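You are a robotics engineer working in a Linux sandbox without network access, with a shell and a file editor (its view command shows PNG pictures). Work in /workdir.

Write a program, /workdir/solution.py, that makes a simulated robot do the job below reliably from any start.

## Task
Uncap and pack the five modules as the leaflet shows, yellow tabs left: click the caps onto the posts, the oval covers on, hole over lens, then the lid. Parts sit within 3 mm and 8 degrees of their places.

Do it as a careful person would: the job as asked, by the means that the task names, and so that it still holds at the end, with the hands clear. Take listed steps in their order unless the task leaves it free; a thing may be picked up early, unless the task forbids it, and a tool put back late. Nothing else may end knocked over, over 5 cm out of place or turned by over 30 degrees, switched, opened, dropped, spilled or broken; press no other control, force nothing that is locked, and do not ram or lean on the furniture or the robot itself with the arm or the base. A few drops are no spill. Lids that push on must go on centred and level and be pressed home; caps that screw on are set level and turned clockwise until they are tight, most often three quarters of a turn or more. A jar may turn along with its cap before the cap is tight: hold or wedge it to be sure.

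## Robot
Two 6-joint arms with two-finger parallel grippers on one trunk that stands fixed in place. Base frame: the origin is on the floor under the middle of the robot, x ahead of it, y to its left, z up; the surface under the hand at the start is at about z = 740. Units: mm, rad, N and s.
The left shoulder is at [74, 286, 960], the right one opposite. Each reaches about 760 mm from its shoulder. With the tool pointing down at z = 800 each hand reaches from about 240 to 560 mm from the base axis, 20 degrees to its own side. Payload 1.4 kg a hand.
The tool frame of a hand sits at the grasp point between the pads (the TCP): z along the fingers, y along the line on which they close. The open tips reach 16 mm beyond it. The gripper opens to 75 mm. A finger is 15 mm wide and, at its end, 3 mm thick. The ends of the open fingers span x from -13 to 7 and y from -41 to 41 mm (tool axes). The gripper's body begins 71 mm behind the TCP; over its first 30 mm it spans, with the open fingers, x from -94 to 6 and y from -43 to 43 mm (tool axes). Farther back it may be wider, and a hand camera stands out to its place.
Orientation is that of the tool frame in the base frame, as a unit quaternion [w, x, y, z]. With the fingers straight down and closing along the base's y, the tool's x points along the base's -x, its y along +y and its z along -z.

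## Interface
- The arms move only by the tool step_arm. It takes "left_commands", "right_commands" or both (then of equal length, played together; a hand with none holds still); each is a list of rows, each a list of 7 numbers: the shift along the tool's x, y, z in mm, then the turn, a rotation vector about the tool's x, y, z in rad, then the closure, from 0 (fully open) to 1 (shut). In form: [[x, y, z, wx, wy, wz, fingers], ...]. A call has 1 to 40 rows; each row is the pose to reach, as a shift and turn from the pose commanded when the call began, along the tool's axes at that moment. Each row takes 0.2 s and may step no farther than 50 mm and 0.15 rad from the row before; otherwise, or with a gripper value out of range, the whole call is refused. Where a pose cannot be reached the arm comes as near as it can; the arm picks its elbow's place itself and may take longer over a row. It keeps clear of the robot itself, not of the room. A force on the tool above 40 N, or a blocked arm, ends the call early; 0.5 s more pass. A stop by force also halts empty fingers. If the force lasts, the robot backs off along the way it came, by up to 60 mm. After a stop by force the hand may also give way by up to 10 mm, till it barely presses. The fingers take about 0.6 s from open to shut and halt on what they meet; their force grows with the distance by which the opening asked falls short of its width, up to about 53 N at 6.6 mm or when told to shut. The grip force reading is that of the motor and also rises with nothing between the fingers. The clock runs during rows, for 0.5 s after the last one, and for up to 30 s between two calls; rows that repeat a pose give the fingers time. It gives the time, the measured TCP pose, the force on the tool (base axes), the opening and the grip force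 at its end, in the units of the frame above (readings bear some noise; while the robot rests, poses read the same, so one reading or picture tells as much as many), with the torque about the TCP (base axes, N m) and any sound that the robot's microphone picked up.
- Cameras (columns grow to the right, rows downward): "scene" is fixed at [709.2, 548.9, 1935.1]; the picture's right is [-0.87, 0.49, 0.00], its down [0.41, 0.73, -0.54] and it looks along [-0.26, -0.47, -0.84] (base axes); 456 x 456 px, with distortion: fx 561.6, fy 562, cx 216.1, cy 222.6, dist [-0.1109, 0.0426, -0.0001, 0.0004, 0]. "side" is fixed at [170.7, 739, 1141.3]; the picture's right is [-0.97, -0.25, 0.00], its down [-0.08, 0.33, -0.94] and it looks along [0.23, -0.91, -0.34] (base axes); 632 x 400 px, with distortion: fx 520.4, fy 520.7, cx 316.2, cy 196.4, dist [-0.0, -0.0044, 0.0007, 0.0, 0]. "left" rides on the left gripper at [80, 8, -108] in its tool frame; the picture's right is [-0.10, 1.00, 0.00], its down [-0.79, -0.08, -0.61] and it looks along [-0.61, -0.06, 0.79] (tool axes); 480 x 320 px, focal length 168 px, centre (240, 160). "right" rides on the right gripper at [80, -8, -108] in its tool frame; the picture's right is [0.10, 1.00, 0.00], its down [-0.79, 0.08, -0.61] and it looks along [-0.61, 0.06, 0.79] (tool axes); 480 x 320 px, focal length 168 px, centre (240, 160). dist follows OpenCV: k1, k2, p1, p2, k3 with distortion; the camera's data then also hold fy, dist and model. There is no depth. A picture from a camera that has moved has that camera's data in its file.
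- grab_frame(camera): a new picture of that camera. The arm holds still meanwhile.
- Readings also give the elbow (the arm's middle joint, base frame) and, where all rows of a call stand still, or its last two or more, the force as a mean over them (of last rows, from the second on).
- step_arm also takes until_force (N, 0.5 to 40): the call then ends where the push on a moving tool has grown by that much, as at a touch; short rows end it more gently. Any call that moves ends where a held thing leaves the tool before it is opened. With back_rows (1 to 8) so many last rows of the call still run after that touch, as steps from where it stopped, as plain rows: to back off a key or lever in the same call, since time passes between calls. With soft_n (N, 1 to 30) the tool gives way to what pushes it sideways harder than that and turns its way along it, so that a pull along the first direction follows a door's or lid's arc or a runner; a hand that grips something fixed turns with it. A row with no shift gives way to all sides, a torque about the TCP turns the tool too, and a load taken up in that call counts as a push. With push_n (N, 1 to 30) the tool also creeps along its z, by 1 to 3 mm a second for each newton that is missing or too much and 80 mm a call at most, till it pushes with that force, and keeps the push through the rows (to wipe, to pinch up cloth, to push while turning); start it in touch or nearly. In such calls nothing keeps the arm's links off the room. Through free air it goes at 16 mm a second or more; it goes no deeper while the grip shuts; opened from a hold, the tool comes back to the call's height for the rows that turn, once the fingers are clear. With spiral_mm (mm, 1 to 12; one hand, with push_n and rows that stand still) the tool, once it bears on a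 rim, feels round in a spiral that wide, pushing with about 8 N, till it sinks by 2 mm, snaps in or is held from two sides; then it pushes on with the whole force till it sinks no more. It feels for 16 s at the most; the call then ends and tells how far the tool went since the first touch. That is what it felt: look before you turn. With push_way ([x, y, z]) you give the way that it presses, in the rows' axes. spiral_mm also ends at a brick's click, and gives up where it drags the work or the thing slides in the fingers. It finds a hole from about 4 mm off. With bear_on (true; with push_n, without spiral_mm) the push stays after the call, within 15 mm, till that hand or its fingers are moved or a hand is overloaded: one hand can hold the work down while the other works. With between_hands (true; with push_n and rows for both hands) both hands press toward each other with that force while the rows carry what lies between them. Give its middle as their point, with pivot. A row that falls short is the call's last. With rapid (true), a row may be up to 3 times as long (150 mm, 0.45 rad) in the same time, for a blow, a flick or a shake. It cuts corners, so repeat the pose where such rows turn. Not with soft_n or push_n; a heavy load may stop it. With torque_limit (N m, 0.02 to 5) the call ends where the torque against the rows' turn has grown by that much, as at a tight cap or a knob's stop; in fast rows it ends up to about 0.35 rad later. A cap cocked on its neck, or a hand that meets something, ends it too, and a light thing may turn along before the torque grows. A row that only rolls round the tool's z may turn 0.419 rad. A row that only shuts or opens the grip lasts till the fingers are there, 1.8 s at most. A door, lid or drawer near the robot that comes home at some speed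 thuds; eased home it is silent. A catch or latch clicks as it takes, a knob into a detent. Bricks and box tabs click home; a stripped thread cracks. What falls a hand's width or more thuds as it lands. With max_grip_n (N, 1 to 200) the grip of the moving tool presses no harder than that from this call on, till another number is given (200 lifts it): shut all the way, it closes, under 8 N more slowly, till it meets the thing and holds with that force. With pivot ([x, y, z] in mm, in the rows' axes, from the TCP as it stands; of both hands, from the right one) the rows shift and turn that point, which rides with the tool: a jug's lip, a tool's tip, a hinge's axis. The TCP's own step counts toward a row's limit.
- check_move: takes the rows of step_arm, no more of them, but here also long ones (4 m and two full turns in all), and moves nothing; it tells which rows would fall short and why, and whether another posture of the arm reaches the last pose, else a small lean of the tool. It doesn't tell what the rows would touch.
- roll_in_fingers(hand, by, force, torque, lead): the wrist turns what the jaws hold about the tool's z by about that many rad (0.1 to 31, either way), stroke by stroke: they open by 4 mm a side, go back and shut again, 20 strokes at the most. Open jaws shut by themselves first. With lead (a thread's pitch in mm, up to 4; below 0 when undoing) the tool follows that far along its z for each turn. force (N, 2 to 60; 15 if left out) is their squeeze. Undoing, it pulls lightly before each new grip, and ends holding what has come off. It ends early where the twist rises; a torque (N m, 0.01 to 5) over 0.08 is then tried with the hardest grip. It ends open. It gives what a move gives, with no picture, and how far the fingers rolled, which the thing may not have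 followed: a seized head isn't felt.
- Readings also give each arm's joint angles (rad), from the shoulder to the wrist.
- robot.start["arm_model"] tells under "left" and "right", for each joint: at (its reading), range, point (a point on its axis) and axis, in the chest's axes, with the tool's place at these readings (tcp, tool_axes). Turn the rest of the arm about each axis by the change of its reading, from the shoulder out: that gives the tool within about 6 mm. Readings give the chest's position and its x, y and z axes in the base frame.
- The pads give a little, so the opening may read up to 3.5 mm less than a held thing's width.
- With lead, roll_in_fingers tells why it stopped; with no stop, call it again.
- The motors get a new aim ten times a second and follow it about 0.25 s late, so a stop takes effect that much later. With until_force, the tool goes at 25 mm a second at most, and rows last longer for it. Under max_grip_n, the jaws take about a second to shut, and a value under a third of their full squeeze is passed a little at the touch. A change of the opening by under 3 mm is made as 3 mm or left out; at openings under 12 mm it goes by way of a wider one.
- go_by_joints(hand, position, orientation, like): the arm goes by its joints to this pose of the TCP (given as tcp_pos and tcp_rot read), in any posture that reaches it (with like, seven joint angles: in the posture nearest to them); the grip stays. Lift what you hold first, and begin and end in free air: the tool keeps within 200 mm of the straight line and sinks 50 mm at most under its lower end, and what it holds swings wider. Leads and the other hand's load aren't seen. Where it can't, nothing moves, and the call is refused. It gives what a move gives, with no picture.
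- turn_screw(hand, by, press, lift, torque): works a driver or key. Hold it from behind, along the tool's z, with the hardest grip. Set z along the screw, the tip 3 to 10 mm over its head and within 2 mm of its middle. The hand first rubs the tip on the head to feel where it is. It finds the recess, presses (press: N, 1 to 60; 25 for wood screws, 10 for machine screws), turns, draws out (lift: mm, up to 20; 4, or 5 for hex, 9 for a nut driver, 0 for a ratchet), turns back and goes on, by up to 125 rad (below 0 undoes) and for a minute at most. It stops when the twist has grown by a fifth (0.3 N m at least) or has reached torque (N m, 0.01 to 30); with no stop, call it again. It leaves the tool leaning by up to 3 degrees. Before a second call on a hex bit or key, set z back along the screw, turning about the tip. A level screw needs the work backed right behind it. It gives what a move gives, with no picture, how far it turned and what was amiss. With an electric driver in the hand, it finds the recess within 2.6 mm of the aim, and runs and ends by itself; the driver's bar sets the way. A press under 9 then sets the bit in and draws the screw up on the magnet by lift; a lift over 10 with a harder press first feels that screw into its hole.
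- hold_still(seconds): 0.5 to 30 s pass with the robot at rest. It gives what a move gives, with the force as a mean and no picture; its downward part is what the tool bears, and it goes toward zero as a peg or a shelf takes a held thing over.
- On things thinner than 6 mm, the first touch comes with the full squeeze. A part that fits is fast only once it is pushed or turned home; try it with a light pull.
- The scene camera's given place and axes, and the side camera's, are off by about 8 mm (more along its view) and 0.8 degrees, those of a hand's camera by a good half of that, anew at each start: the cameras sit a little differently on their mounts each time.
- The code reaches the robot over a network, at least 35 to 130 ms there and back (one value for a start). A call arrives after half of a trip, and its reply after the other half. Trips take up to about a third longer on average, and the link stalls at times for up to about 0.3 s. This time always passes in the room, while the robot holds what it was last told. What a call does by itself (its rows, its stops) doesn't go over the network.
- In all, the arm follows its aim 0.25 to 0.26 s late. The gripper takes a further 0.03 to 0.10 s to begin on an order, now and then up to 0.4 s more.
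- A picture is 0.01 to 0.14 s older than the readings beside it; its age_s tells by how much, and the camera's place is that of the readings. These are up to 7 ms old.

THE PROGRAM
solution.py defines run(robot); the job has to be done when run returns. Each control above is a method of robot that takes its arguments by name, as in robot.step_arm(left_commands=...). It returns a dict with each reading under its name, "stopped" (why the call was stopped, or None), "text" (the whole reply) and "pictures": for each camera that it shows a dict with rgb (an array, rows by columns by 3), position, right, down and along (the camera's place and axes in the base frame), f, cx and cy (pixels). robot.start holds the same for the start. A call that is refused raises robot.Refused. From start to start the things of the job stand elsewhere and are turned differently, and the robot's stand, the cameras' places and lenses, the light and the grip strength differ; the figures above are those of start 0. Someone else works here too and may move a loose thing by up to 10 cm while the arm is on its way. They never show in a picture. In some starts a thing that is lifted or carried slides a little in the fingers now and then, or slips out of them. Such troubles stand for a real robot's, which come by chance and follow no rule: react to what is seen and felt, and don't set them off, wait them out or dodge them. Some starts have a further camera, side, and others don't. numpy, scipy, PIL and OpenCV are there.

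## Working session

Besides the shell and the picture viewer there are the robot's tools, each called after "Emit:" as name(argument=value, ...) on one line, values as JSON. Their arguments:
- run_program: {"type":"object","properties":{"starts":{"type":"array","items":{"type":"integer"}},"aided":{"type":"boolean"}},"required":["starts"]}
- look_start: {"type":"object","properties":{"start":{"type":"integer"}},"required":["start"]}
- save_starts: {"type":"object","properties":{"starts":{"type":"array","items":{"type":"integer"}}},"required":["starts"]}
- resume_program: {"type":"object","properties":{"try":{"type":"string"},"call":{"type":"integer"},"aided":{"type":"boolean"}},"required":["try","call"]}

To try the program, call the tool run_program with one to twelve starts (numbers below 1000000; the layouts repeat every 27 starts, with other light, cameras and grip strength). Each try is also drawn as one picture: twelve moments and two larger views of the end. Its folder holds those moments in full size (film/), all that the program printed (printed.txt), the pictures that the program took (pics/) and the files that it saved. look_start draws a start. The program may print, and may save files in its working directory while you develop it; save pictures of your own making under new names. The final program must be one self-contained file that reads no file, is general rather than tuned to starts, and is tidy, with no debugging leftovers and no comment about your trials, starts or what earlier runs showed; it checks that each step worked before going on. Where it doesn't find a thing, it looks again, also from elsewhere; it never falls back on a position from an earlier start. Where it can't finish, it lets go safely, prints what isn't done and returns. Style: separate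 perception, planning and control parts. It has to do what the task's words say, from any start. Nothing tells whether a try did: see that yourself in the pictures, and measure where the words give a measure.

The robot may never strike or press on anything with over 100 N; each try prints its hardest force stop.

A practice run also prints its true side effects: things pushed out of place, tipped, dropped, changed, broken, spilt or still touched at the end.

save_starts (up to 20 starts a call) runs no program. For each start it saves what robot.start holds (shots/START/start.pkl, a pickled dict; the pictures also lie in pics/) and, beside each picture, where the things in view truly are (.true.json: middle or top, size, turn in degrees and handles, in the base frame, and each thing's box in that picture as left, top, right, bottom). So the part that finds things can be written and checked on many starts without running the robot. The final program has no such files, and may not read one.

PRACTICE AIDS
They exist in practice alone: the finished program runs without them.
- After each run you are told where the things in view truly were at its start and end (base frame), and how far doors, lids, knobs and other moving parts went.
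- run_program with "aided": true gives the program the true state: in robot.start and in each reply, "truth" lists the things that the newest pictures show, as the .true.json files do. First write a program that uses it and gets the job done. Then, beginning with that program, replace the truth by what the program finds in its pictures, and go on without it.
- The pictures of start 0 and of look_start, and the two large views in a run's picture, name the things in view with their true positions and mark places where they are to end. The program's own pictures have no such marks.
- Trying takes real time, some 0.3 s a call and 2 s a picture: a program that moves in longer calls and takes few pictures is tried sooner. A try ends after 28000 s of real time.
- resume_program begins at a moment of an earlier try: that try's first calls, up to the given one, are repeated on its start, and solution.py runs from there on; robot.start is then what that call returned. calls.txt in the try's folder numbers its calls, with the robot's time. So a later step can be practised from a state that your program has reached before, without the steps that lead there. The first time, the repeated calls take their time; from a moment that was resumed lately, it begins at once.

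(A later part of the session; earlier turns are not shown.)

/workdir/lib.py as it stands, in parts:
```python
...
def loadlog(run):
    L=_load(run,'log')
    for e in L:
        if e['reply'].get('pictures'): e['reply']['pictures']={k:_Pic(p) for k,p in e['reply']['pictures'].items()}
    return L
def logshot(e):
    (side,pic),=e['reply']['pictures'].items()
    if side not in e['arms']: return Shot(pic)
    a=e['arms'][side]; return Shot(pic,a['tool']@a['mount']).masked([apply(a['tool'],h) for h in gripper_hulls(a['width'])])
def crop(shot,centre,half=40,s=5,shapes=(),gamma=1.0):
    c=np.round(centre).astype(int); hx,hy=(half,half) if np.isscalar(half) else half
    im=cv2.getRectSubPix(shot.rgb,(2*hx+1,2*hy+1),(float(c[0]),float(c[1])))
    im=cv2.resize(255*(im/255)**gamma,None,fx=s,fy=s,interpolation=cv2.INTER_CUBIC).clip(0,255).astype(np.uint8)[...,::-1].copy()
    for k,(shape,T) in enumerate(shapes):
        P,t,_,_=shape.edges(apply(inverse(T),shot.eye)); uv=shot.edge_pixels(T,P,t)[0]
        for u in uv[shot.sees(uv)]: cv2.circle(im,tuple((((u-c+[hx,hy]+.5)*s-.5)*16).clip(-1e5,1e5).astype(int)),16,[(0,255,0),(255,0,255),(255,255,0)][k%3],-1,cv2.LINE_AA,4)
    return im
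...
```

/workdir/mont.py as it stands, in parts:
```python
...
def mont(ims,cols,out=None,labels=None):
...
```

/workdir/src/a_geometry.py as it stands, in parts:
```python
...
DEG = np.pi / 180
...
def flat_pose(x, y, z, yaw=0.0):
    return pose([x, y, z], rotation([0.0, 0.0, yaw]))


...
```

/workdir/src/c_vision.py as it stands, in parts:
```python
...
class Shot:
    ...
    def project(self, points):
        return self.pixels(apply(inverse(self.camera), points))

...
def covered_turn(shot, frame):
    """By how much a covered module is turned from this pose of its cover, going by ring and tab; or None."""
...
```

```bash
cd /workdir; for d in runs/069_*; do echo $d; grep -h "TURN\|TROUBLE\|Trace" $d/dev.txt | cut -c1-130; done
```

```text
runs/069_start2052
TROUBLE the blister is not where it was
TROUBLE the left hand did not get through: None
    TURN 1209 0 0 [5.15] true [0 0 7] yaw -84 -84 tilt 0 0 mod [ 393 -186  761]
    TURN 1211 0 -20 [5.15 3.98] true [0 0 7] yaw -84 -84 tilt 0 0 mod [ 393 -186  761]
    TURN 1224 0 0 [4.63] true [0 0 7] yaw -84 -84 tilt 0 0 mod [ 393 -187  761]
    TURN 1226 0 -20 [4.63 4.56] true [0 0 7] yaw -84 -84 tilt 0 0 mod [ 393 -187  761]
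    TURN 1238 0 0 [3.47] true [0 0 7] yaw -84 -84 tilt 0 0 mod [ 393 -187  761]
    TURN 1240 1 0 [0.06] true [0 0 7] yaw -91 -91 tilt 0 0 mod [ 393 -154  761]
    TURN 1242 2 0 [-3.58] true [0 0 7] yaw -97 -98 tilt 0 0 mod [ 393 -119  761]
    TURN 1244 2 -20 [-3.58 -2.24] true [0 0 7] yaw -97 -98 tilt 0 0 mod [ 393 -119  761]
    TURN 1246 3 0 [-2.67] true [0 0 7] yaw -98 -99 tilt 0 0 mod [393 -85 761]
    TURN 1250 4 0 [4.19] true [0 0 7] yaw -84 -85 tilt 0 0 mod [393 -53 761]
    TURN 1252 4 -20 [4.19 3.73] true [0 0 7] yaw -84 -85 tilt 0 0 mod [393 -53 761]
runs/069_start2053
TROUBLE no cover is in sight
TROUBLE the cover is not where it was
TROUBLE the cover is not where it was
TROUBLE the cover is not where it was
TROUBLE the cover is not where it was
TROUBLE the lying cover seems to be out of reach
TROUBLE the cover is not where it was
TROUBLE the cover is not where it was
TROUBLE the cover is not where it was
TROUBLE the cover is not where it was
    TURN 1713 0 0 [-8.95] true [0 0 7] yaw -98 -99 tilt 0 0 mod [ 393 -186  761]
    TURN 1715 0 -20 [-8.95] true [0 0 7] yaw -98 -99 tilt 0 0 mod [ 393 -186  761]
    TURN 1717 0 -35 [-8.95 -8.28] true [0 0 7] yaw -98 -99 tilt 0 0 mod [ 393 -186  761]
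    TURN 1732 0 0 [-2.7] true [0 0 7] yaw -91 -92 tilt 0 0 mod [ 394 -186  761]
    TURN 1734 1 0 [8.5] true [0 0 7] yaw -82 -81 tilt 0 0 mod [ 393 -153  761]
    TURN 1736 1 -20 [8.5] true [0 0 7] yaw -82 -81 tilt 0 0 mod [ 393 -153  761]
    TURN 1738 1 -35 [8.5  7.06] true [0 0 7] yaw -82 -81 tilt 0 0 mod [ 393 -153  761]
    TURN 1753 1 0 [3.34] true [1 0 7] yaw -87 -86 tilt 0 0 mod [ 393 -152  761]
    TURN 1755 2 0 [2.3] true [1 0 7] yaw -88 -87 tilt 0 0 mod [ 393 -119  761]
    TURN 1757 3 0 [7.28] true [0 0 7] yaw -83 -81 tilt 0 0 mod [393 -85 761]
    TURN 1759 3 -20 [7.28 8.76] true [0 0 7] yaw -83 -81 tilt 0 0 mod [393 -85 761]
    TURN 1775 3 0 [-0.37] true [0 0 7] yaw -91 -90 tilt 0 0 mod [393 -86 761]
    TURN 1777 4 0 [-3.4] true [0 0 7] yaw -97 -95 tilt 0 0 mod [393 -52 761]
runs/069_start2060
TROUBLE the right hand did not get through: stopped in row 9 (right hand): the held thing left the tool; the commanded pose is now
TROUBLE the module slipped out of the fingers
TROUBLE there is no free spot for the cap
TROUBLE there is no room to set the cap down
TROUBLE there is no room to set the cap down
Traceback (most recent call last):
Traceback (most recent call last):
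runs/069_start2065
TROUBLE the left hand did not get through: None
    TURN 1138 0 0 [5.64] true [0 0 7] yaw -83 -85 tilt 0 0 mod [443 -37 761]
    TURN 1140 0 -20 [5.64 5.64] true [0 0 7] yaw -83 -85 tilt 0 0 mod [443 -37 761]
    TURN 1151 0 0 [3.79] true [0 0 7] yaw -83 -85 tilt 0 0 mod [443 -37 761]
    TURN 1153 0 -20 [3.79 3.25] true [0 0 7] yaw -83 -85 tilt 0 0 mod [443 -37 761]
    TURN 1157 1 0 [-10.74] true [0 0 7] yaw -98 -100 tilt 0 0 mod [443  -4 761]
    TURN 1159 1 -20 [-10.74 -11.48] true [0 0 7] yaw -98 -100 tilt 0 0 mod [443  -4 761]
    TURN 1173 1 0 [-11.3] true [0 0 7] yaw -100 -102 tilt 0 0 mod [443  -3 761]
    TURN 1175 1 -20 [-11.3   -6.53] true [0 0 7] yaw -100 -102 tilt 0 0 mod [443  -3 761]
    TURN 1186 1 0 [-10.82] true [0 0 7] yaw -99 -101 tilt 0 0 mod [444  -4 761]
    TURN 1188 1 -20 [-10.82 -10.92] true [0 0 7] yaw -99 -101 tilt 0 0 mod [444  -4 761]
    TURN 1204 2 0 [5.58] true [0 0 7] yaw -82 -84 tilt 0 0 mod [444  30 761]
    TURN 1206 2 -20 [5.58 4.62] true [0 0 7] yaw -82 -84 tilt 0 0 mod [444  30 761]
    TURN 1218 2 0 [7.89] true [0 0 7] yaw -83 -85 tilt 0 0 mod [444  30 761]
    TURN 1220 2 -20 [7.89 8.36] true [0 0 7] yaw -83 -85 tilt 0 0 mod [444  30 761]
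    TURN 1231 2 0 [6.13] true [0 0 7] yaw -83 -85 tilt 0 0 mod [444  30 761]
    TURN 1233 2 -20 [6.13 5.  ] true [0 0 7] yaw -83 -85 tilt 0 0 mod [444  30 761]
    TURN 1242 3 0 [-0.6] true [0 0 7] yaw -90 -91 tilt 0 0 mod [443  64 761]
    TURN 1244 4 0 [-3.73] true [0 0 7] yaw -94 -95 tilt 0 0 mod [444  97 761]
    TURN 1246 4 -20 [-3.73 -5.66] true [0 0 7] yaw -94 -95 tilt 0 0 mod [444  97 761]
    TURN 1254 4 0 [1.34] true [0 0 7] yaw -89 -89 tilt 0 0 mod [443  98 761]
TROUBLE the lid is not where it was
runs/069_start2069
    TURN 1069 0 0 [-6.56] true [0 0 7] yaw -95 -96 tilt 0 0 mod [344 -38 761]
    TURN 1071 0 -20 [-6.56  0.01] true [0 0 7] yaw -95 -96 tilt 0 0 mod [344 -38 761]
    TURN 1073 1 0 [3.78] true [0 0 7] yaw -82 -84 tilt 0 0 mod [343  -5 761]
    TURN 1075 1 -20 [3.78 3.89] true [0 0 7] yaw -82 -84 tilt 0 0 mod [343  -5 761]
    TURN 1077 2 0 [-7.83] true [0 0 7] yaw -97 -96 tilt 0 0 mod [344  29 761]
    TURN 1079 2 -20 [-7.83 -6.7 ] true [0 0 7] yaw -97 -96 tilt 0 0 mod [344  29 761]
    TURN 1099 2 0 [0.42] true [0 0 7] yaw -90 -89 tilt 0 0 mod [344  30 761]
    TURN 1101 3 0 [-4.41] true [0 0 7] yaw -91 -92 tilt 0 0 mod [344  63 761]
    TURN 1103 3 -20 [-4.41 -2.43] true [0 0 7] yaw -91 -92 tilt 0 0 mod [344  63 761]
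    TURN 1105 4 0 [7.09] true [0 0 7] yaw -82 -82 tilt 0 0 mod [343  97 761]
    TURN 1107 4 -20 [7.09 9.76] true [0 0 7] yaw -82 -82 tilt 0 0 mod [343  97 761]
    TURN 1118 4 0 [7.04] true [0 0 7] yaw -82 -82 tilt 0 0 mod [343  97 761]
    TURN 1120 4 -20 [7.04 7.5 ] true [0 0 7] yaw -82 -82 tilt 0 0 mod [343  97 761]
    TURN 1132 4 0 [5.75] true [0 0 7] yaw -83 -83 tilt 0 0 mod [343  96 761]
    TURN 1134 4 -20 [5.75 4.9 ] true [0 0 7] yaw -83 -83 tilt 0 0 mod [343  96 761]
runs/069_start2074
TROUBLE the cap is not where it was
TROUBLE the cap has shifted in the fingers
    TURN 1196 0 0 [6.64] true [0 0 7] yaw -84 -84 tilt 0 0 mod [444 -89 761]
    TURN 1198 0 -20 [6.64] true [0 0 7] yaw -84 -84 tilt 0 0 mod [444 -89 761]
    TURN 1200 0 -35 [6.64 6.4 ] true [0 0 7] yaw -84 -84 tilt 0 0 mod [444 -89 761]
    TURN 1213 0 0 [0.63] true [0 0 7] yaw -89 -90 tilt 0 0 mod [444 -88 761]
    TURN 1215 1 0 [-7.95] true [0 0 7] yaw -97 -99 tilt 0 0 mod [443 -54 761]
    TURN 1217 1 -20 [-7.95] true [0 0 7] yaw -97 -99 tilt 0 0 mod [443 -54 761]
    TURN 1219 1 -35 [-7.95 -7.24] true [0 0 7] yaw -97 -99 tilt 0 0 mod [443 -54 761]
    TURN 1231 1 0 [-4.42] true [0 0 7] yaw -92 -93 tilt 0 0 mod [443 -54 761]
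    TURN 1233 1 -20 [-4.42] true [0 0 7] yaw -92 -93 tilt 0 0 mod [443 -54 761]
    TURN 1235 1 -35 [-4.42 -1.84] true [0 0 7] yaw -92 -93 tilt 0 0 mod [443 -54 761]
    TURN 1239 2 0 [-8.15] true [0 0 7] yaw -94 -97 tilt 0 0 mod [443 -20 761]
    TURN 1241 2 -20 [-8.15 -7.63] true [0 0 7] yaw -94 -97 tilt 0 0 mod [443 -20 761]
    TURN 1251 2 0 [0.77] true [0 0 7] yaw -88 -90 tilt 0 0 mod [443 -19 761]
    TURN 1253 3 0 [0.68] true [0 0 7] yaw -89 -89 tilt 0 0 mod [443  13 761]
    TURN 1255 4 0 [4.83] true [0 0 7] yaw -84 -86 tilt 0 0 mod [443  47 761]
    TURN 1257 4 -20 [4.83 5.37] true [0 0 7] yaw -84 -86 tilt 0 0 mod [443  47 761]
    TURN 1275 4 0 [-1.15] true [0 0 7] yaw -90 -92 tilt 0 0 mod [444  47 761]
```

```bash
cd /workdir && n=$(grep -n "did not get through" runs/069_start2060/dev.txt | head -1 | cut -d: -f1); sed -n "$((n-26)),$((n+40))p" runs/069_start2060/dev.txt | cut -c1-210; grep -n "def join" -A75 src/g_skills.py | grep -v "# DEV"; grep -n "def lower_onto" -A20 src/g_skills.py| grep -v "# DEV"
```

```text
   # 549 step_arm None ['stops so far: 1']
   # 550 step_arm None ['stops so far: 1']
    taker sees [ 1.2  -0.64  0.36  0.12  0.08 35.71] [0.17 0.25 2.8 ]
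   # 552 step_arm None ['stops so far: 1']
    taker sees [ 0.66 -1.12  0.61  0.11  0.09 35.44] [0.15 0.3  2.52]
   # 554 step_arm None ['stops so far: 1']
   # 555 step_arm None ['stops so far: 1']
    touch: gap -0.3 holder moved [ 0.02 -0.02 -0.02] [-2.6 -4.7  2. ] [ 1.8  2.1 -2.6]
   # 556 step_arm None ['stops so far: 1']
   # 557 step_arm None ['stops so far: 1']
    taker sees [ 0.87 -0.46  0.96  0.11  0.09 35.25] [0.15 0.11 0.3 ]
   # 559 step_arm None ['stops so far: 1']
   # 560 step_arm None ['stops so far: 1']
   # 561 step_arm None ['stops so far: 1']
   # 562 step_arm None ['stops so far: 1']
   # 563 step_arm None ['stops so far: 1']
    closed 23.8 expected 24.8
   # 564 step_arm None ['stops so far: 1']
    push 6 [ 2.1 -1.7 -1.5] [374.92  23.63 871.95] 24.1
   # 565 step_arm None ['heard: pop', 'stops so far: 1']
    push 11 [ 2.7 -3.6 -1.8] [373.34  26.11 872.67] 24.1
   # 566 step_arm None ['stops so far: 1']
   # 567 step_arm stopped in row 9 (right hand): the held thing left the tool; the commanded pose is now the measured one ['stops so far: 1', 'stopped in row 9 (right hand): the held thing left the tool; the co
   # 568 go_by_joints None ['stops so far: 1']
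   # 569 go_by_joints None ['stops so far: 1']

TROUBLE the right hand did not get through: stopped in row 9 (right hand): the held thing left the tool; the commanded pose is now the measured one
checkpoint 569 cpu 89

TROUBLE the module slipped out of the fingers
checkpoint 569 cpu 89
   # 570 step_arm None ['stops so far: 1']
   # 571 step_arm None ['stops so far: 1']
   # 572 step_arm None ['stops so far: 1']
    plate 365 0.93 [ 0.29 -0.31  0.02]
   # 574 step_arm None ['stops so far: 1']
    plate 276 0.92 [-0.1   0.14 -0.04]
    in hand False 0.59 [ 0.08 -0.02  1.68] [ 0.59 -0.14  0.  ]
    575 held cap [353.   42.5 764.2] yaw -120 err [ 1.  -2.5  1.6] yaw -0.0 
   # 576 step_arm None ['stops so far: 1']
   # 577 step_arm None ['stops so far: 1']
    stands [-2.13  2.54 14.69]
   # 578 step_arm None ['stops so far: 1']
   # 579 step_arm None ['stops so far: 1']
   # 580 step_arm None ['stops so far: 1']
   # 582 step_arm None ['stops so far: 1']
    plate 190 0.95 [-0.35 -0.15 -0.02]
    in hand False 0.59 [ 0.03 -0.04  0.6 ] [ 0.46 -0.12  0.  ]
    583 held cap [350.6 179.4 766.7] yaw -1 err [-0.4  0.3  1.1] yaw 0.0 
   # 584 step_arm None ['stops so far: 1']
   # 585 step_arm None ['stops so far: 1']
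    stands [-6.7   0.39 12.84]
   # 586 step_arm None ['stops so far: 1']
   # 587 step_arm None ['stops so far: 1']
    plate 343 0.94 [ 0.34  0.15 -0.01]
   # 589 step_arm None ['stops so far: 1']
    plate 289 0.91 [ 0.04  0.21 -0.08]
    in hand False 0.81 [-0.02  0.1  -2.19] [ 1.03 -0.33 -0.  ]
    590 held cap [411.6 199.9 768.3] yaw -40 err [-0.4 -1.2  1.7] yaw 0.0 
   # 591 step_arm None ['stops so far: 1']
   # 592 step_arm None ['stops so far: 1']
    stands [-1.3  -0.48 14.4 ]
   # 593 step_arm None ['stops so far: 1']
   # 594 step_arm None ['stops so far: 1']
   # 595 step_arm None ['stops so far: 1']
   # 597 step_arm None ['stops so far: 1']
    in hand False 0.84 [ 0.04  0.01 -0.29] [ 0.79 -0.24 -0.  ]
576:    def join(self, holder, kind, shape, squeeze):
577-        """Let the other hand take hold of the holder's load from the far side, where it shows this shape."""
578-        thing, taker = holder.load, self.planner.other(holder)
579-        place, grasp = self.planner.meeting(holder, Grasps.facing(kind, inverse(holder.load_pose)))
580-        side = -np.sign(grasp.grips[2, 2])
582-        self.travel(holder, place @ inverse(holder.load_pose))
583-        self.check_load(holder)
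584-        seen = Thing(kind, thing.pose)
585-        seen.doubt([4, 4, 3, 0.01, 0.01, 0.2])
586-
587-        def waiting(behind, aside=0.0):
588-            return seen.pose @ pose(behind * side * UP + aside) @ grasp.grips
589-
590-        def see(reach, turns=(0.0,)):
591-            before = seen.pose
592-            if not seen.refine(self.look(taker, True), reach, turns, shape):
593-                raise Trouble(f"the {taker.side} hand does not see the {thing.kind.name} in the other")
594-            grasp.grips = flat_pose(0, 0, 0, -yaw_of(inverse(before) @ seen.pose)) @ grasp.grips
596-
597-        taker.closure = 1 - grasp.openings / Arm.OPEN
598-        self.travel(taker, waiting(45))
599-        with self.backing_off(taker):
600-            see(12, np.arange(0, np.pi, 10 * DEG) if shape is CONTACTS else [0.0])
601-            corner = min(apply(grasp.grips, [TIP_CORNER, TIP_CORNER * [-1, 1, 1]]), key=lambda corner: side * corner[2])
602-            overlap, centred = side * ((0.0 if side < 0 else kind.height) - corner[2]), corner * [-1, -1, 0]
603-            self.move(taker, waiting(overlap + 10, centred))
604-            see(3)
605-
606-            in_holder = inverse(holder.tool) @ seen.pose
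607-            taker.set_width(12)
608-            self.move(taker, waiting(overlap - 7, centred), 20)
609-            gap = side * (inverse(holder.tool @ in_holder) @ taker.tool - grasp.grips)[2, 3] - overlap
611-            in_holder = in_holder @ pose(side * gap * UP)
612-            seen.pose = holder.tool @ in_holder
613-            self.move(taker, waiting(overlap + 8, centred), 40, 0)
614-            taker.set_width(grasp.openings)
615-
616-            seen.pose = holder.tool @ in_holder
617-            seen.doubt([2, 2, 0.3, 0.005, 0.005, 0.03])
618-            see(3)
619-            self.move(taker, waiting(0), 25)
620-            taker.settle(waiting(0), 1.0)
621-            self.feel_load(holder)
622-            self.close_on(taker, seen, squeeze)
623-        return seen
624-
625-    @contextlib.contextmanager
626-    def backing_off(self, arm):
627-        """If anything goes wrong near the other hand, this one draws back the way it came."""
628-        try:
629-            yield
630-        except Trouble:
631-            self.draw_back(arm, -arm.tool[:3, 2])
632-            raise
633-
634-    def draw_back(self, arm, way, distance=45.0):
635-        self.move(arm, shifted(arm.tool, distance * way), 50, 0)
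636-
637-    def pull_apart(self, holder, taker):
638-        """Draw the holder's part off the taker's, along the axis of the latter."""
639-        axis, before = taker.load.pose[:3, 2], holder.tool - taker.tool
640-        popped = self.push(holder, 50 * axis, holder.load.place, (0.11, 0.22, 0.33, 0.45, 0.6, 0.8, 1.0))
641-        if not popped and ((holder.tool - taker.tool - before)[:3, 3] @ axis < 12 or taker.width < 18):
642-            self.relax(holder)
643-            self.let_go(taker, 8)
644-            self.draw_back(taker, -axis)
645-            raise Trouble("the cap does not come off")
646-        self.draw_back(holder, axis)
647-
648-    def hand_back(self, giver):
649-        """Pass a module that is held from below to the other hand, in the postures in which they met."""
650-        module, taker = giver.load, self.planner.other(giver)
651-        give, take = (arm.tool_at(*self.met[arm.side]) for arm in (giver, taker))
357:    def lower_onto(self, arm, goal):
358-        """Stand the load on a spot; false if something turns out to lie there."""
359-        thing = arm.load
360-        if not thing.kind.long:
361-            self.travel(arm, self.planner.side_views(arm, self.holding(arm, goal), behind=True)[0])
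362-            if self.scene.note_strangers(self.look(arm).masked([thing.hull], 4), goal[:3, 3]):
363-                return False
364-        self.travel(arm, self.holding(arm, goal, 28))
365-        self.feel_load(arm)
366-        with contextlib.suppress(Trouble):
367-            self.check_load(arm)
368-        self.move(arm, self.holding(arm, goal, -3), 25)
369-        self.relax(arm)
371-        if thing.place[2] < goal[2, 3] + 7:
372-            return True
373-        self.scene.strangers.append(Block(goal, thing.kind.size[0] + 12, thing.kind.size[1] + 12, 20))
374-        self.move(arm, raised(arm.tool, 20), 30, 0)
375-        return False
376-
377-    def set_down(self, arm, goal):
```

```bash
cd /workdir && n=$(grep -n "no cover is in sight" runs/069_start2053/dev.txt | head -1 | cut -d: -f1); grep -n "survey\|TROUBLE\|plan .*cover" runs/069_start2053/dev.txt | cut -c1-150 | awk -F: -v n=$n '$1<40 || $1>n-12' | head -90
```

```text
24:    61 survey blister [ 356. -410.  740.] yaw 89 err [ 1. -1.  0.] yaw 0.5 
25:    61 survey lid [ 264. -328.  740.] yaw 98  
26:    61 survey cover [ 450.5 -339.   748.1] yaw 118 err [ 1.5 -2.   0.2] yaw -1.1 front 0.36
27:    61 survey cover [ 497.2 -381.5  747.9] yaw 166 err [ 1.2 -1.5  0. ] yaw 0.6 front 0.30
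28:    61 survey cover [ 431.4 -406.5  748. ] yaw 0 err [ 1.4 -2.5  0.2] yaw 1.1 front 0.36
29:    61 survey capped module [336.9 155.7 748. ] yaw -1 err [-0.1  0.7  0. ] yaw 0.0 
30:    61 survey capped module [274.6  97.  747.9] yaw -0 err [-0.4  0.  -0.1] yaw -0.0 
31:    61 survey capped module [396.5 211.7 748. ] yaw -15 err [ 0.5  0.7 -0. ] yaw 0.0 
32:    61 survey capped module [274.3 205.  748.2] yaw 8 err [0.3 1.  0.2] yaw 0.0 
33:    61 survey capped module [398.4 106.7 747.9] yaw 2 err [ 1.4  0.7 -0.1] yaw -0.0 
34:    61 survey overturned cover [ 471.  -269.1  740.5] yaw 118 err [ 1.  -0.1  0.7] yaw 4.1 
38:    97 survey blister [ 357.  -409.2  738.8] yaw 88 err [ 2.  -0.2 -1.2] yaw 0.3 
39:    97 survey lid [ 266.4 -329.8  739.8] yaw 98  
813:TROUBLE no cover is in sight
817:    1173 survey lid [ 263.  -329.8  738.9] yaw 98  
818:    1173 survey cover [398.  -34.3 751. ] yaw 174 err [  5.   17.7 -11.9] yaw -89.0 front 0.00
823:TROUBLE the cover is not where it was
830:    1190 survey lid [ 263.  -329.8  738.9] yaw 98  
833:    1226 survey lid [ 264.9 -328.8  739.6] yaw 98  
834:    1226 survey cover [397.7 -34.3 751. ] yaw -174 err [  4.7  17.7 -11.9] yaw -77.0 front 0.00
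839:TROUBLE the cover is not where it was
846:    1243 survey lid [ 264.9 -328.8  739.6] yaw 98  
849:    1278 survey lid [ 263.7 -330.4  737.3] yaw 98  
850:    1278 survey cover [397.8 -34.5 751. ] yaw 174 err [  4.8  17.5 -11.9] yaw -89.0 front 0.00
855:TROUBLE the cover is not where it was
862:    1295 survey lid [ 263.7 -330.4  737.3] yaw 98  
867:    1329 survey lid [ 265.  -329.9  738.6] yaw 98  
868:    1329 survey cover [397.5 -35.8 751. ] yaw -168 err [  4.5  16.2 -11.9] yaw -71.0 front 0.00
874:TROUBLE the cover is not where it was
881:    1346 survey lid [ 265.  -329.9  738.6] yaw 98  
884:    1381 survey lid [ 265.2 -328.5  738.6] yaw 98  
885:    1381 survey lying cover [ 687.6 -408.3  740.6] yaw 53 err [-4.3  1.9  4.2] yaw 7.9 
888:TROUBLE the lying cover seems to be out of reach
891:    1389 survey lid [ 265.2 -328.5  738.6] yaw 98  
895:    1423 survey lid [ 263.8 -329.5  738. ] yaw 98  
896:    1423 survey cover [396.9 -35.6 751. ] yaw 171 err [  3.9  16.4 -11.9] yaw -92.0 front 0.00
901:TROUBLE the cover is not where it was
908:    1440 survey lid [ 263.8 -329.5  738. ] yaw 98  
911:    1474 survey lid [ 263.9 -327.9  739.9] yaw 98  
912:    1474 survey cover [398.  -35.1 751. ] yaw -177 err [  5.   16.9 -11.9] yaw -80.0 front 0.00
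917:TROUBLE the cover is not where it was
924:    1491 survey lid [ 263.9 -327.9  739.9] yaw 98  
928:    1527 survey lid [ 264.5 -327.8  740.5] yaw 98  
929:    1527 survey cover [397.6 -35.4 751. ] yaw 174 err [  4.6  16.6 -11.9] yaw -89.0 front 0.00
934:TROUBLE the cover is not where it was
941:    1544 survey lid [ 264.5 -327.8  740.5] yaw 98  
943:    1578 survey lid [ 263.1 -329.1  738.7] yaw 97  
944:    1578 survey cover [399.1 -34.8 751. ] yaw 162 err [  6.1  17.2 -11.9] yaw -101.0 front 0.00
949:TROUBLE the cover is not where it was
956:    1595 survey lid [ 263.1 -329.1  738.7] yaw 97  
959:    1629 survey lid [ 265.  -328.3  738.9] yaw 98  
960:    1629 survey cover [ 691.5 -409.   740.3] yaw 46 err [-0.5  1.   0.4] yaw 0.9 front 0.19
962:  plan cover right cost 7.7 final False lean 38 askew 45 open 34.8 [ 315. -160.  740.]
978:  plan cover right cost 1.2 final True lean 0 askew 0 open 29.1 [ 394.66 -154.08  762.97]
```

```bash
cd /workdir && cat > y11.py <<'EOF'
from lib import *
L={e['n']:e for e in loadlog('069_start2060')}
for n in range(562,572):
    e=L[n]; r=e['reply']; a=e['args']
    print(n,e['name'],{k:(len(v) if isinstance(v,list) else v) for k,v in a.items()},r.get('heard'),r.get('time_s'))
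    for s in('left','right'): print('    ',s,e['arms'][s]['tool'][:3,3],'z',e['arms'][s]['tool'][:3,2],'w',e['arms'][s]['width'],'F',r.get(s+'_force'),'aim-q',((e['arms'][s]['aim']-e['arms'][s]['q'])*1e3).round())
    print('    ',[(t['name'][:6],t['centre'],t['tilt']) for t in r.get('truth',[]) if t['centre'][2]>800])
ims=[]
for n in (547,558,573,575,590,597):
    for k in range(n,n+4):
        if L[k]['name']=='grab_frame':
            (s,p),=L[k]['reply']['pictures'].items(); ims.append(cv2.resize((255*(p['rgb'][60:220,170:330,::-1]/255)**.6).astype(np.uint8),None,fx=2.5,fy=2.5,interpolation=cv2.INTER_CUBIC)); break
mont(ims,3,'v/a.png')
EOF
python y11.py; grep -n "stopped\|stops so far" runs/069_start2060/dev.txt | head -3 | cut -c1-250; grep -n "def find_small" -A50 src/d_scene.py; grep -n "def recognise" -A22 src/g_skills.py | grep -v "# DEV"; grep -n "def forget" -A6 src/d_scene.py; sed -n 336,352p src/g_skills.py
```

```text
562 step_arm {'right_commands': 2} None 1068.4
     left [374.33  22.96 871.32] z [ 0.17 -0.96 -0.22] w 24.1 F [1.5, -0.3, -2.3] aim-q [  8. -26.   4. -15. -12.  -4.]
     right [376.02  -6.68 872.01] z [ 0.12  0.97 -0.2 ] w 44.6 F [0.7, 0.4, -2.8] aim-q [  5.  26. -12.  12. -13.  21.]
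     [('sample', [376.0, 12.0, 867.0], 77), ('round ', [375.0, 18.0, 868.0], 77)]
563 step_arm {'right_commands': 2, 'max_grip_n': 40} None 1070.5
     left [374.56  22.91 871.56] z [ 0.17 -0.96 -0.22] w 24.1 F [2.4, -0.4, -1.6] aim-q [  8. -26.   4. -13. -12.  -2.]
     right [375.73  -6.75 871.62] z [ 0.12  0.97 -0.21] w 23.8 F [-1.0, -0.6, 1.0] aim-q [  5. -25. -12.   9. -11. -14.]
     [('sample', [377.0, 12.0, 867.0], 77), ('round ', [376.0, 18.0, 869.0], 77)]
564 step_arm {'left_commands': 4} None 1071.9
     left [374.93  23.63 871.95] z [ 0.17 -0.96 -0.22] w 24.1 F [2.1, -1.7, -1.5] aim-q [ 15. -25.   3. -15.  -9.  -2.]
     right [375.85  -6.64 871.72] z [ 0.12  0.97 -0.21] w 23.8 F [0.3, 1.2, 0.6] aim-q [  5. -24. -10.   7. -11. -12.]
     [('sample', [377.0, 12.0, 867.0], 77), ('round ', [375.0, 18.0, 869.0], 77)]
565 step_arm {'left_commands': 4} pop 1073.3
     left [373.35  26.11 872.67] z [ 0.16 -0.96 -0.21] w 24.1 F [2.7, -3.6, -1.8] aim-q [  6. -28.   7.  -4.  -4.  -2.]
     right [374.59  -5.3  872.98] z [ 0.11  0.97 -0.2 ] w 23.8 F [0.8, 1.2, 0.6] aim-q [  1. -21. -10.   6.  -8. -12.]
     [('sample', [375.0, 14.0, 868.0], 78), ('round ', [374.0, 20.0, 870.0], 78)]
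566 step_arm {'left_commands': 6} None 1075.1
     left [359.28  52.29 889.42] z [ 0.12 -0.97 -0.19] w 24.1 F [3.9, -15.4, -3.7] aim-q [  59.   73.  -42. -101.   94.  104.]
     right [362.84  15.28 887.99] z [ 0.03  0.99 -0.16] w 23.8 F [0.7, 13.6, -2.8] aim-q [-42. -14.  14.  32.  39.  -7.]
     [('sample', [359.0, 38.0, 885.0], 82), ('round ', [358.0, 45.0, 887.0], 82)]
567 step_arm {'right_commands': 16} None 1078.1
     left [366.06  71.07 885.24] z [ 0.17 -0.96 -0.21] w 23.8 F [-0.4, -0.3, -0.2] aim-q [ -2. -16.   8.  26. -20. -11.]
     right [458.47 -97.66 849.29] z [ 0.42  0.8  -0.44] w 0.0 F [-0.1, 0.6, 0.0] aim-q [ 229.   27.  188. -518. -223. -241.]
     [('sample', [369.0, 59.0, 881.0], 84), ('round ', [367.0, 66.0, 881.0], 84)]
568 go_by_joints {'hand': 'left', 'position': 3, 'orientation': 4} None 1079.0
     left [366.06  71.07 885.24] z [ 0.17 -0.96 -0.21] w 23.8 F [1.0, -0.3, -0.4] aim-q [0. 0. 0. 0. 0. 0.]
     right [458.47 -97.66 849.29] z [ 0.42  0.8  -0.44] w 0.0 F [-0.6, 0.6, 0.0] aim-q [-354.  -80. -241.  725.  330.  292.]
     [('sample', [369.0, 59.0, 881.0], 84), ('round ', [367.0, 66.0, 881.0], 84)]
569 go_by_joints {'hand': 'right', 'position': 3, 'orientation': 4} None 1079.8
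     left [366.06  71.07 885.24] z [ 0.17 -0.96 -0.21] w 23.8 F [-0.4, 0.9, -1.1] aim-q [-0. -0. -0.  0. -0. -0.]
     right [458.47 -97.66 849.28] z [ 0.42  0.8  -0.44] w 0.0 F [0.0, 0.9, 0.2] aim-q [-1. -0. -0. -0.  0. -0.]
     [('sample', [369.0, 59.0, 881.0], 84), ('round ', [367.0, 66.0, 881.0], 84)]
570 step_arm {'right_commands': 22} None 1085.1
     left [366.06  71.07 885.24] z [ 0.17 -0.96 -0.21] w 23.8 F [0.1, -0.8, -0.2] aim-q [-0. -0. -0.  0. -0. -0.]
     right [ 322.13 -444.47  898.95] z [-0.    0.01 -1.  ] w 0.0 F [0.6, 0.2, -1.3] aim-q [  789.   112.   507. -1599.  -717.  -628.]
     [('sample', [369.0, 59.0, 881.0], 84), ('round ', [367.0, 66.0, 881.0], 84)]
571 step_arm {'left_commands': 16} None 1089.0
     left [415.39  -5.19 816.52] z [ 0.08 -0.5  -0.87] w 23.8 F [-4.7, 3.4, 0.5] aim-q [ -364.  -293.   877. -1271.  -752.   338.]
     right [ 322.12 -444.92  899.49] z [-0.    0.01 -1.  ] w 0.0 F [0.7, -0.1, -2.1] aim-q [  0. -23. -11.  13.  17.  24.]
     [('sample', [416.0, -12.0, 802.0], 37), ('round ', [414.0, -7.0, 809.0], 37)]
333:   # 507 step_arm stopped in row 4 (right hand): the arm was blocked (hand on something outside); the commanded pose is now the measured one ['stops so far: 1', 'stopped in row 4 (right hand): the arm was blocked (hand on something outside); the 
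334:   # 508 go_by_joints None ['stops so far: 1']
335:   # 509 go_by_joints None ['stops so far: 1']
320:    def find_small(self, shots, kinds):
321-        """Look for modules, caps and covers of these kinds, and take the clearest of them for the missing ones."""
322-        ground = Map(*WITHIN_SIGHT, TABLE_Z + 14)
323-        hulls = [apply(self.leaflet, LEAFLET.corners)] if self.leaflet is not None else []
324-        shots = [shot.masked(hulls) for shot in shots]
325-        taken = [thing.place for thing in self.things if not thing.kind.long]
326-        posts = [(self.plate @ post)[:3, 3] for post in POSTS]
327-        tried, found = [], []
328-        for spot in (spot for shot in shots[::-1] if kinds for spot in ground.dark_spots(shot)):
329-            if self.on_bench(spot, -25) and apart(spot, taken + posts, 17) and apart(spot, tried, 5):
330-                tried.append(spot)
331-                frame = flat_pose(*spot[:2], self.floor_at(spot))
332-                thing = self.identify(self.nearest(shots, frame), frame, kinds)
333-                if thing and apart(thing.place, taken, 15) and apart(thing.place, posts, 11 + thing.kind.size[0]):
334-                    found.append(thing)
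335-                    taken.append(thing.place)
336-        dbg('   found', [(t.kind.name, round(float(t.score), 2)) for t in found], 'of', len(tried))  # DEV
337-        for thing in sorted(found, key=lambda thing: -thing.score):
338-            if thing.kind.upright in self.missing():
339-                self.things.append(thing)
340-
341-    def note_strangers(self, shot, place):
342-        """Look for small things that someone has put near this place; true if there are any."""
343-        known = [thing.place for thing in self.things if not thing.kind.long and thing.place[2] < place[2] + 30]
344-        count = len(self.strangers)
345-        for spot in Map(place[:2] - 90, place[:2] + 90, place[2] + 10).dark_spots(shot):
346-            if np.hypot(*(spot - place)[:2]) < 42 and apart(spot, known, 15):
347-                found = self.identify([shot], flat_pose(*spot[:2], self.floor_at(spot)), SMALL_KINDS)
348-                dbg('    stranger', spot, found and (found.kind.name, found.score))  # DEV
349-                self.strangers += [found.block] if found and found.score > 0.2 else []
350-        return len(self.strangers) > count
351-
352-    def identify(self, shots, frame, kinds, reach=9.0):
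353-        """The small thing of one of these kinds that shows best near the frame, or None."""
354-        outlines = dict.fromkeys(kind if kind in TOPPLED else kind.upright for kind in kinds if shots)
355-        perches = [0, BLISTER.height - POCKET_FLOOR] if self.blister_under(frame[:3, 3]) else [0]
356-        if COVER in outlines and len(perches) > 1:
357-            face = find_face(shots, flat_pose(*frame[:2, 3], self.floor_at(frame[:3, 3])), reach)
358-            if face is not None and self.pocket_walls(face[:3, 3]).distance(apply(face, COVER_BODY.corners)).min() > -4.5:
359-                return Thing(COVER, face, score=0.5)
360-        found = [self.find_as(kind, shots, frame, reach, perch) for kind, perch in itertools.product(outlines, perches)]
361-        for thing in filter(None, found):   # half a capped module looks much like a bare one, or like a cap
362-            thing.score *= 0.7 if thing.kind.upright in (CAP, MODULE) and CAPPED in kinds else 1
363-            thing.kinds = kinds
364-        return max(filter(None, found), key=lambda thing: thing.score, default=None)
365-
366-    def find_as(self, kind, shots, frame, reach, perch):
367-        """A thing with the outline of this kind near the frame, this high above the floor, or None."""
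368-        shape, toppled = kind.shape.parts[0] if kind in TWO_FACED else kind.shape, kind in TOPPLED
369-        period, step = (kind.period, 12 * DEG) if toppled else (np.pi * bool(kind.period), 20 * DEG)
370-        turns = np.arange(0, period + 1e-3, step)
121:    def recognise(self, arm, thing):
122-        """The same for a first close look: the thing may lie otherwise, or be something else, than it seemed."""
123-        shot = self.look(arm).masked(self.scene.clutter(thing), 1)
124-        thing.doubt()
125-        if len(thing.kinds) > 1 or thing.kind.upright is COVER:
126-            found = self.scene.identify([shot], thing.pose, thing.kinds, 12)
127-            if found is None:
128-                return False
129-            agree = np.sign(found.pose[:3, 0] @ thing.pose[:3, 0])
130-            front = found.front + agree * thing.front * (found.kind is thing.kind)
131-            thing.kind, thing.kinds, thing.pose, thing.front = found.kind, (found.kind,), found.pose, front
132-        if not thing.refine(shot, 12, span(24 * DEG, 8 * DEG) if thing.kind.period else [0]):
133-            return False
134-        thing.find_front(shot)
136-        return True
137-
138-    def look_over(self, arm, thing, grip):
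139-        """Recognise the thing from beside its grasp; from other sides too, since a glare may hide its outline."""
140-        for tool in self.planner.side_views(arm, thing.level @ grip):
141-            self.travel(arm, tool)
142-            if self.sight(arm, thing, 6) if self.scene.pocketed(thing) else self.recognise(arm, thing):
143-                return
145:    def forget(self, *things):
146-        self.things = [thing for thing in self.things if thing not in things]
147-
148-    def loose(self, *kinds):
149-        return [thing for thing in self.things if thing.kind.upright in kinds and thing.seat is None]
150-
151-    def seated(self, kind, seat=0):
    def push(self, arm, force, point, shares=(0.3, 0.55, 0.8, 1.0)):
        """Push harder and harder; true if something snapped on or popped off."""
        base, lead, last, clicks = arm.aim_q, arm.force_lead(force, point), 0.0, self.link.clicks
        for share in shares:
            aims = base + np.outer([(last + share) / 2, share, share, share], lead)
            reply = arm.send(arm.spaced(np.clip(aims, arm.q - arm.BLOCKED, arm.q + arm.BLOCKED)))
            last = share
            dbg('    push %.0f' % (share * np.linalg.norm(force)), arm.force, arm.tool[:3, 3], arm.width)  # DEV
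            if self.link.clicks != clicks or reply["stopped"]:
                break
        return self.link.clicks != clicks

    def relax(self, arm):
        """Ease off a push, slowly at the end: an arm that springs back would pull at its load."""
        arm.send(arm.spaced(arm.q + np.outer(np.linspace(0.9, 0, 9) ** 2, arm.aim_q - arm.q)))
        self.carry_along()
```

View /workdir/v/a.png

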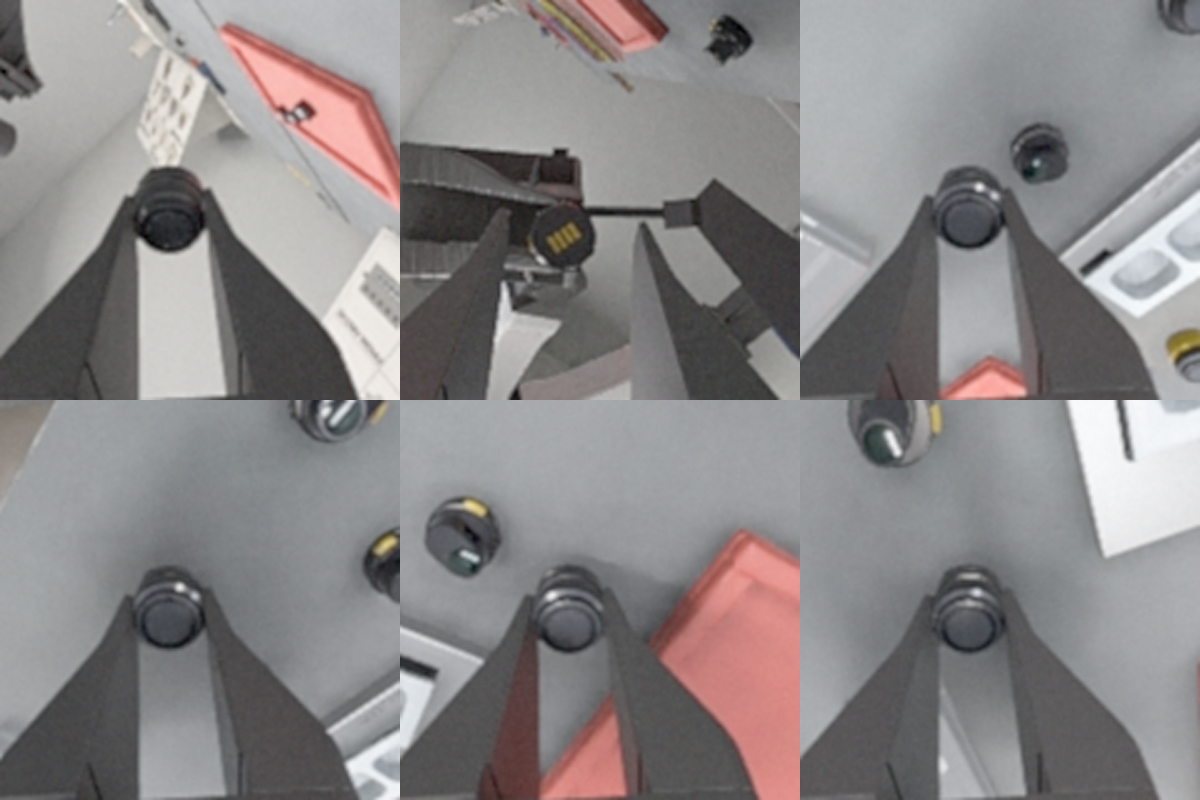

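```bash
cd /workdir && grep -n "found \[" runs/069_start2053/dev.txt | cut -c1-150 | head -30; sed -n 322,345p runs/069_start2060/dev.txt | grep -v "stops so far: 1'\]$" | cut -c1-170; grep -n "^CAPPED = \|^CAP = " -A2 src/b_shapes.py | cut -c1-190; sed -n 143,146p src/g_skills.py; cat > y12.py <<'EOF'
from lib import *
import re
out=[]; ims=[]
for d in sorted(glob.glob('runs/069_*')):
    lines=[l for l in open(d+'/dev.txt') if 'TURN' in l]
    if not lines: continue
    L={e['n']:e for e in loadlog(d[5:])}
    for l in lines:
        n=int(l.split()[1]); m=re.search(r'yaw (\S+) (\S+) tilt .* mod \[([^\]]*)\]',l); p=np.array(m[3].split(),float)+[.5,0,0]
        e=L[n]; (s,pic),=e['reply']['pictures'].items()
        out.append((d[5:],{**e,'reply':{'pictures':{s:dict(pic)}}},flat_pose(*p[:2],762.9,-90*DEG),int(m[1])+90,int(m[2])+90))
        if d[-4:] in('2052','2069'):
            shot=logshot(e); im=crop(shot,shot.project(p+[0,0,5]),22,5,gamma=.6); t=covered_turn(shot,out[-1][2])
            cv2.putText(im,'%d true %d seen %.1f'%(n,out[-1][4],np.nan if t is None else t/DEG),(2,12),0,.45,(0,255,255)); ims.append(im)
pickle.dump(out,open('turned.pkl','wb')); mont(ims,7,'v/a.png'); print(len(out))
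EOF
python y12.py
```

```text
23:   found [('cover', 0.57), ('capped module', 0.33), ('capped module', 0.34), ('cover', 0.53), ('overturned cover', 0.29), ('cover', 0.57), ('capped
37:   found [] of 42
816:   found [('lying cover', 0.28), ('cover', 0.5)] of 40
829:   found [] of 12
832:   found [('cover', 0.19), ('cover', 0.5)] of 33
845:   found [] of 9
848:   found [('lying cover', 0.41), ('cover', 0.5)] of 40
861:   found [] of 8
866:   found [('lying cover', 0.26), ('cover', 0.5)] of 33
880:   found [] of 10
883:   found [('lying cover', 0.39)] of 31
890:   found [] of 1
894:   found [('lying cover', 0.33), ('cover', 0.5)] of 40
907:   found [] of 12
910:   found [('lying cover', 0.33), ('cover', 0.5)] of 27
923:   found [] of 8
927:   found [('lying cover', 0.42), ('cover', 0.5)] of 42
940:   found [] of 11
942:   found [('cover', 0.38), ('cover', 0.5)] of 33
955:   found [] of 9
958:   found [('cover', 0.51), ('cover', 0.5)] of 35
    in hand False 0.82 [-0.02 -0.01 -0.02] [-0.16 -0.52 -0.  ]
    499 held cap [572.4  -8.2 777.5] yaw -150 err [ 0.5 -0.2 -0.1] yaw -0.0 
checkpoint 499 cpu 87
    plate 319 0.81 [-0.09  0.   -0.03]
    in hand False 0.80 [ 0.01 -0.02  0.02] [-0.17  0.24  0.  ]
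    501 held cap [569.5 -10.  766.4] yaw -150 err [ 0.7  0.  -0.2] yaw -0.0 
    DIP cap [0. 0.] calls 5 [ 0.4  0.1 -4.6 -0.5 -1.3 -0.3] -4.3 
    push 8 [3.7 1.2 4.3] [563.88 -12.51 775.54] 23.0
    push 14 [ 4.3  1.5 10.3] [562.41 -12.75 773.8 ] 23.0
    push 19 [ 3.5  1.4 15. ] [560.85 -13.25 772.  ] 23.0
    push 23 [ 1.9  1.1 19.1] [558.69 -14.28 769.06] 23.0
   # 507 step_arm stopped in row 4 (right hand): the arm was blocked (hand on something outside); the commanded pose is now the measured one ['stops so far: 1', 'stopped 
    push 27 [-0.4 -0.3  1. ] [563.85 -11.01 776.64] 23.0
    plate 305 0.86 [ 1.25 -0.36  1.04]
    in hand False 0.66 [-0.02 -0.03 -0.07] [-0.18  2.54  0.  ]
    511 held cap [570.1  -9.1 762. ] yaw -150 err [-0.2  0.7 -0.6] yaw 0.0 
    DOWN cap [-0.5 -0.3  0.3 -0.4  3.4 -0.2] 1.1 0
checkpoint 513 cpu 87
checkpoint 513 cpu 87
325:CAP = Kind("cap", Shape(Solid(CAP_BODY), CAP_DISC), ROUND, 10.6, 0, 1.0, 35, steepest=31)
326:CAPPED = Kind("capped module", Shape(Solid(CAPPED_BODY), Mark(circle(6.89, 2.0), 21.6, GREY, BRIGHT)), ROUND, 21.6, 0, 12.5, 35,
327-              steepest=31)
328-MODULE = Kind("module", Shape(Solid(MODULE_BASE), MODULE_HEAD), ROUND, 19.75, TURN, 12.0, 20, waist=(7.0, 10.6, 7.0),
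                return
        raise Lost(thing, "is not where it was")

    def look_into_pocket(self, thing):
76
```

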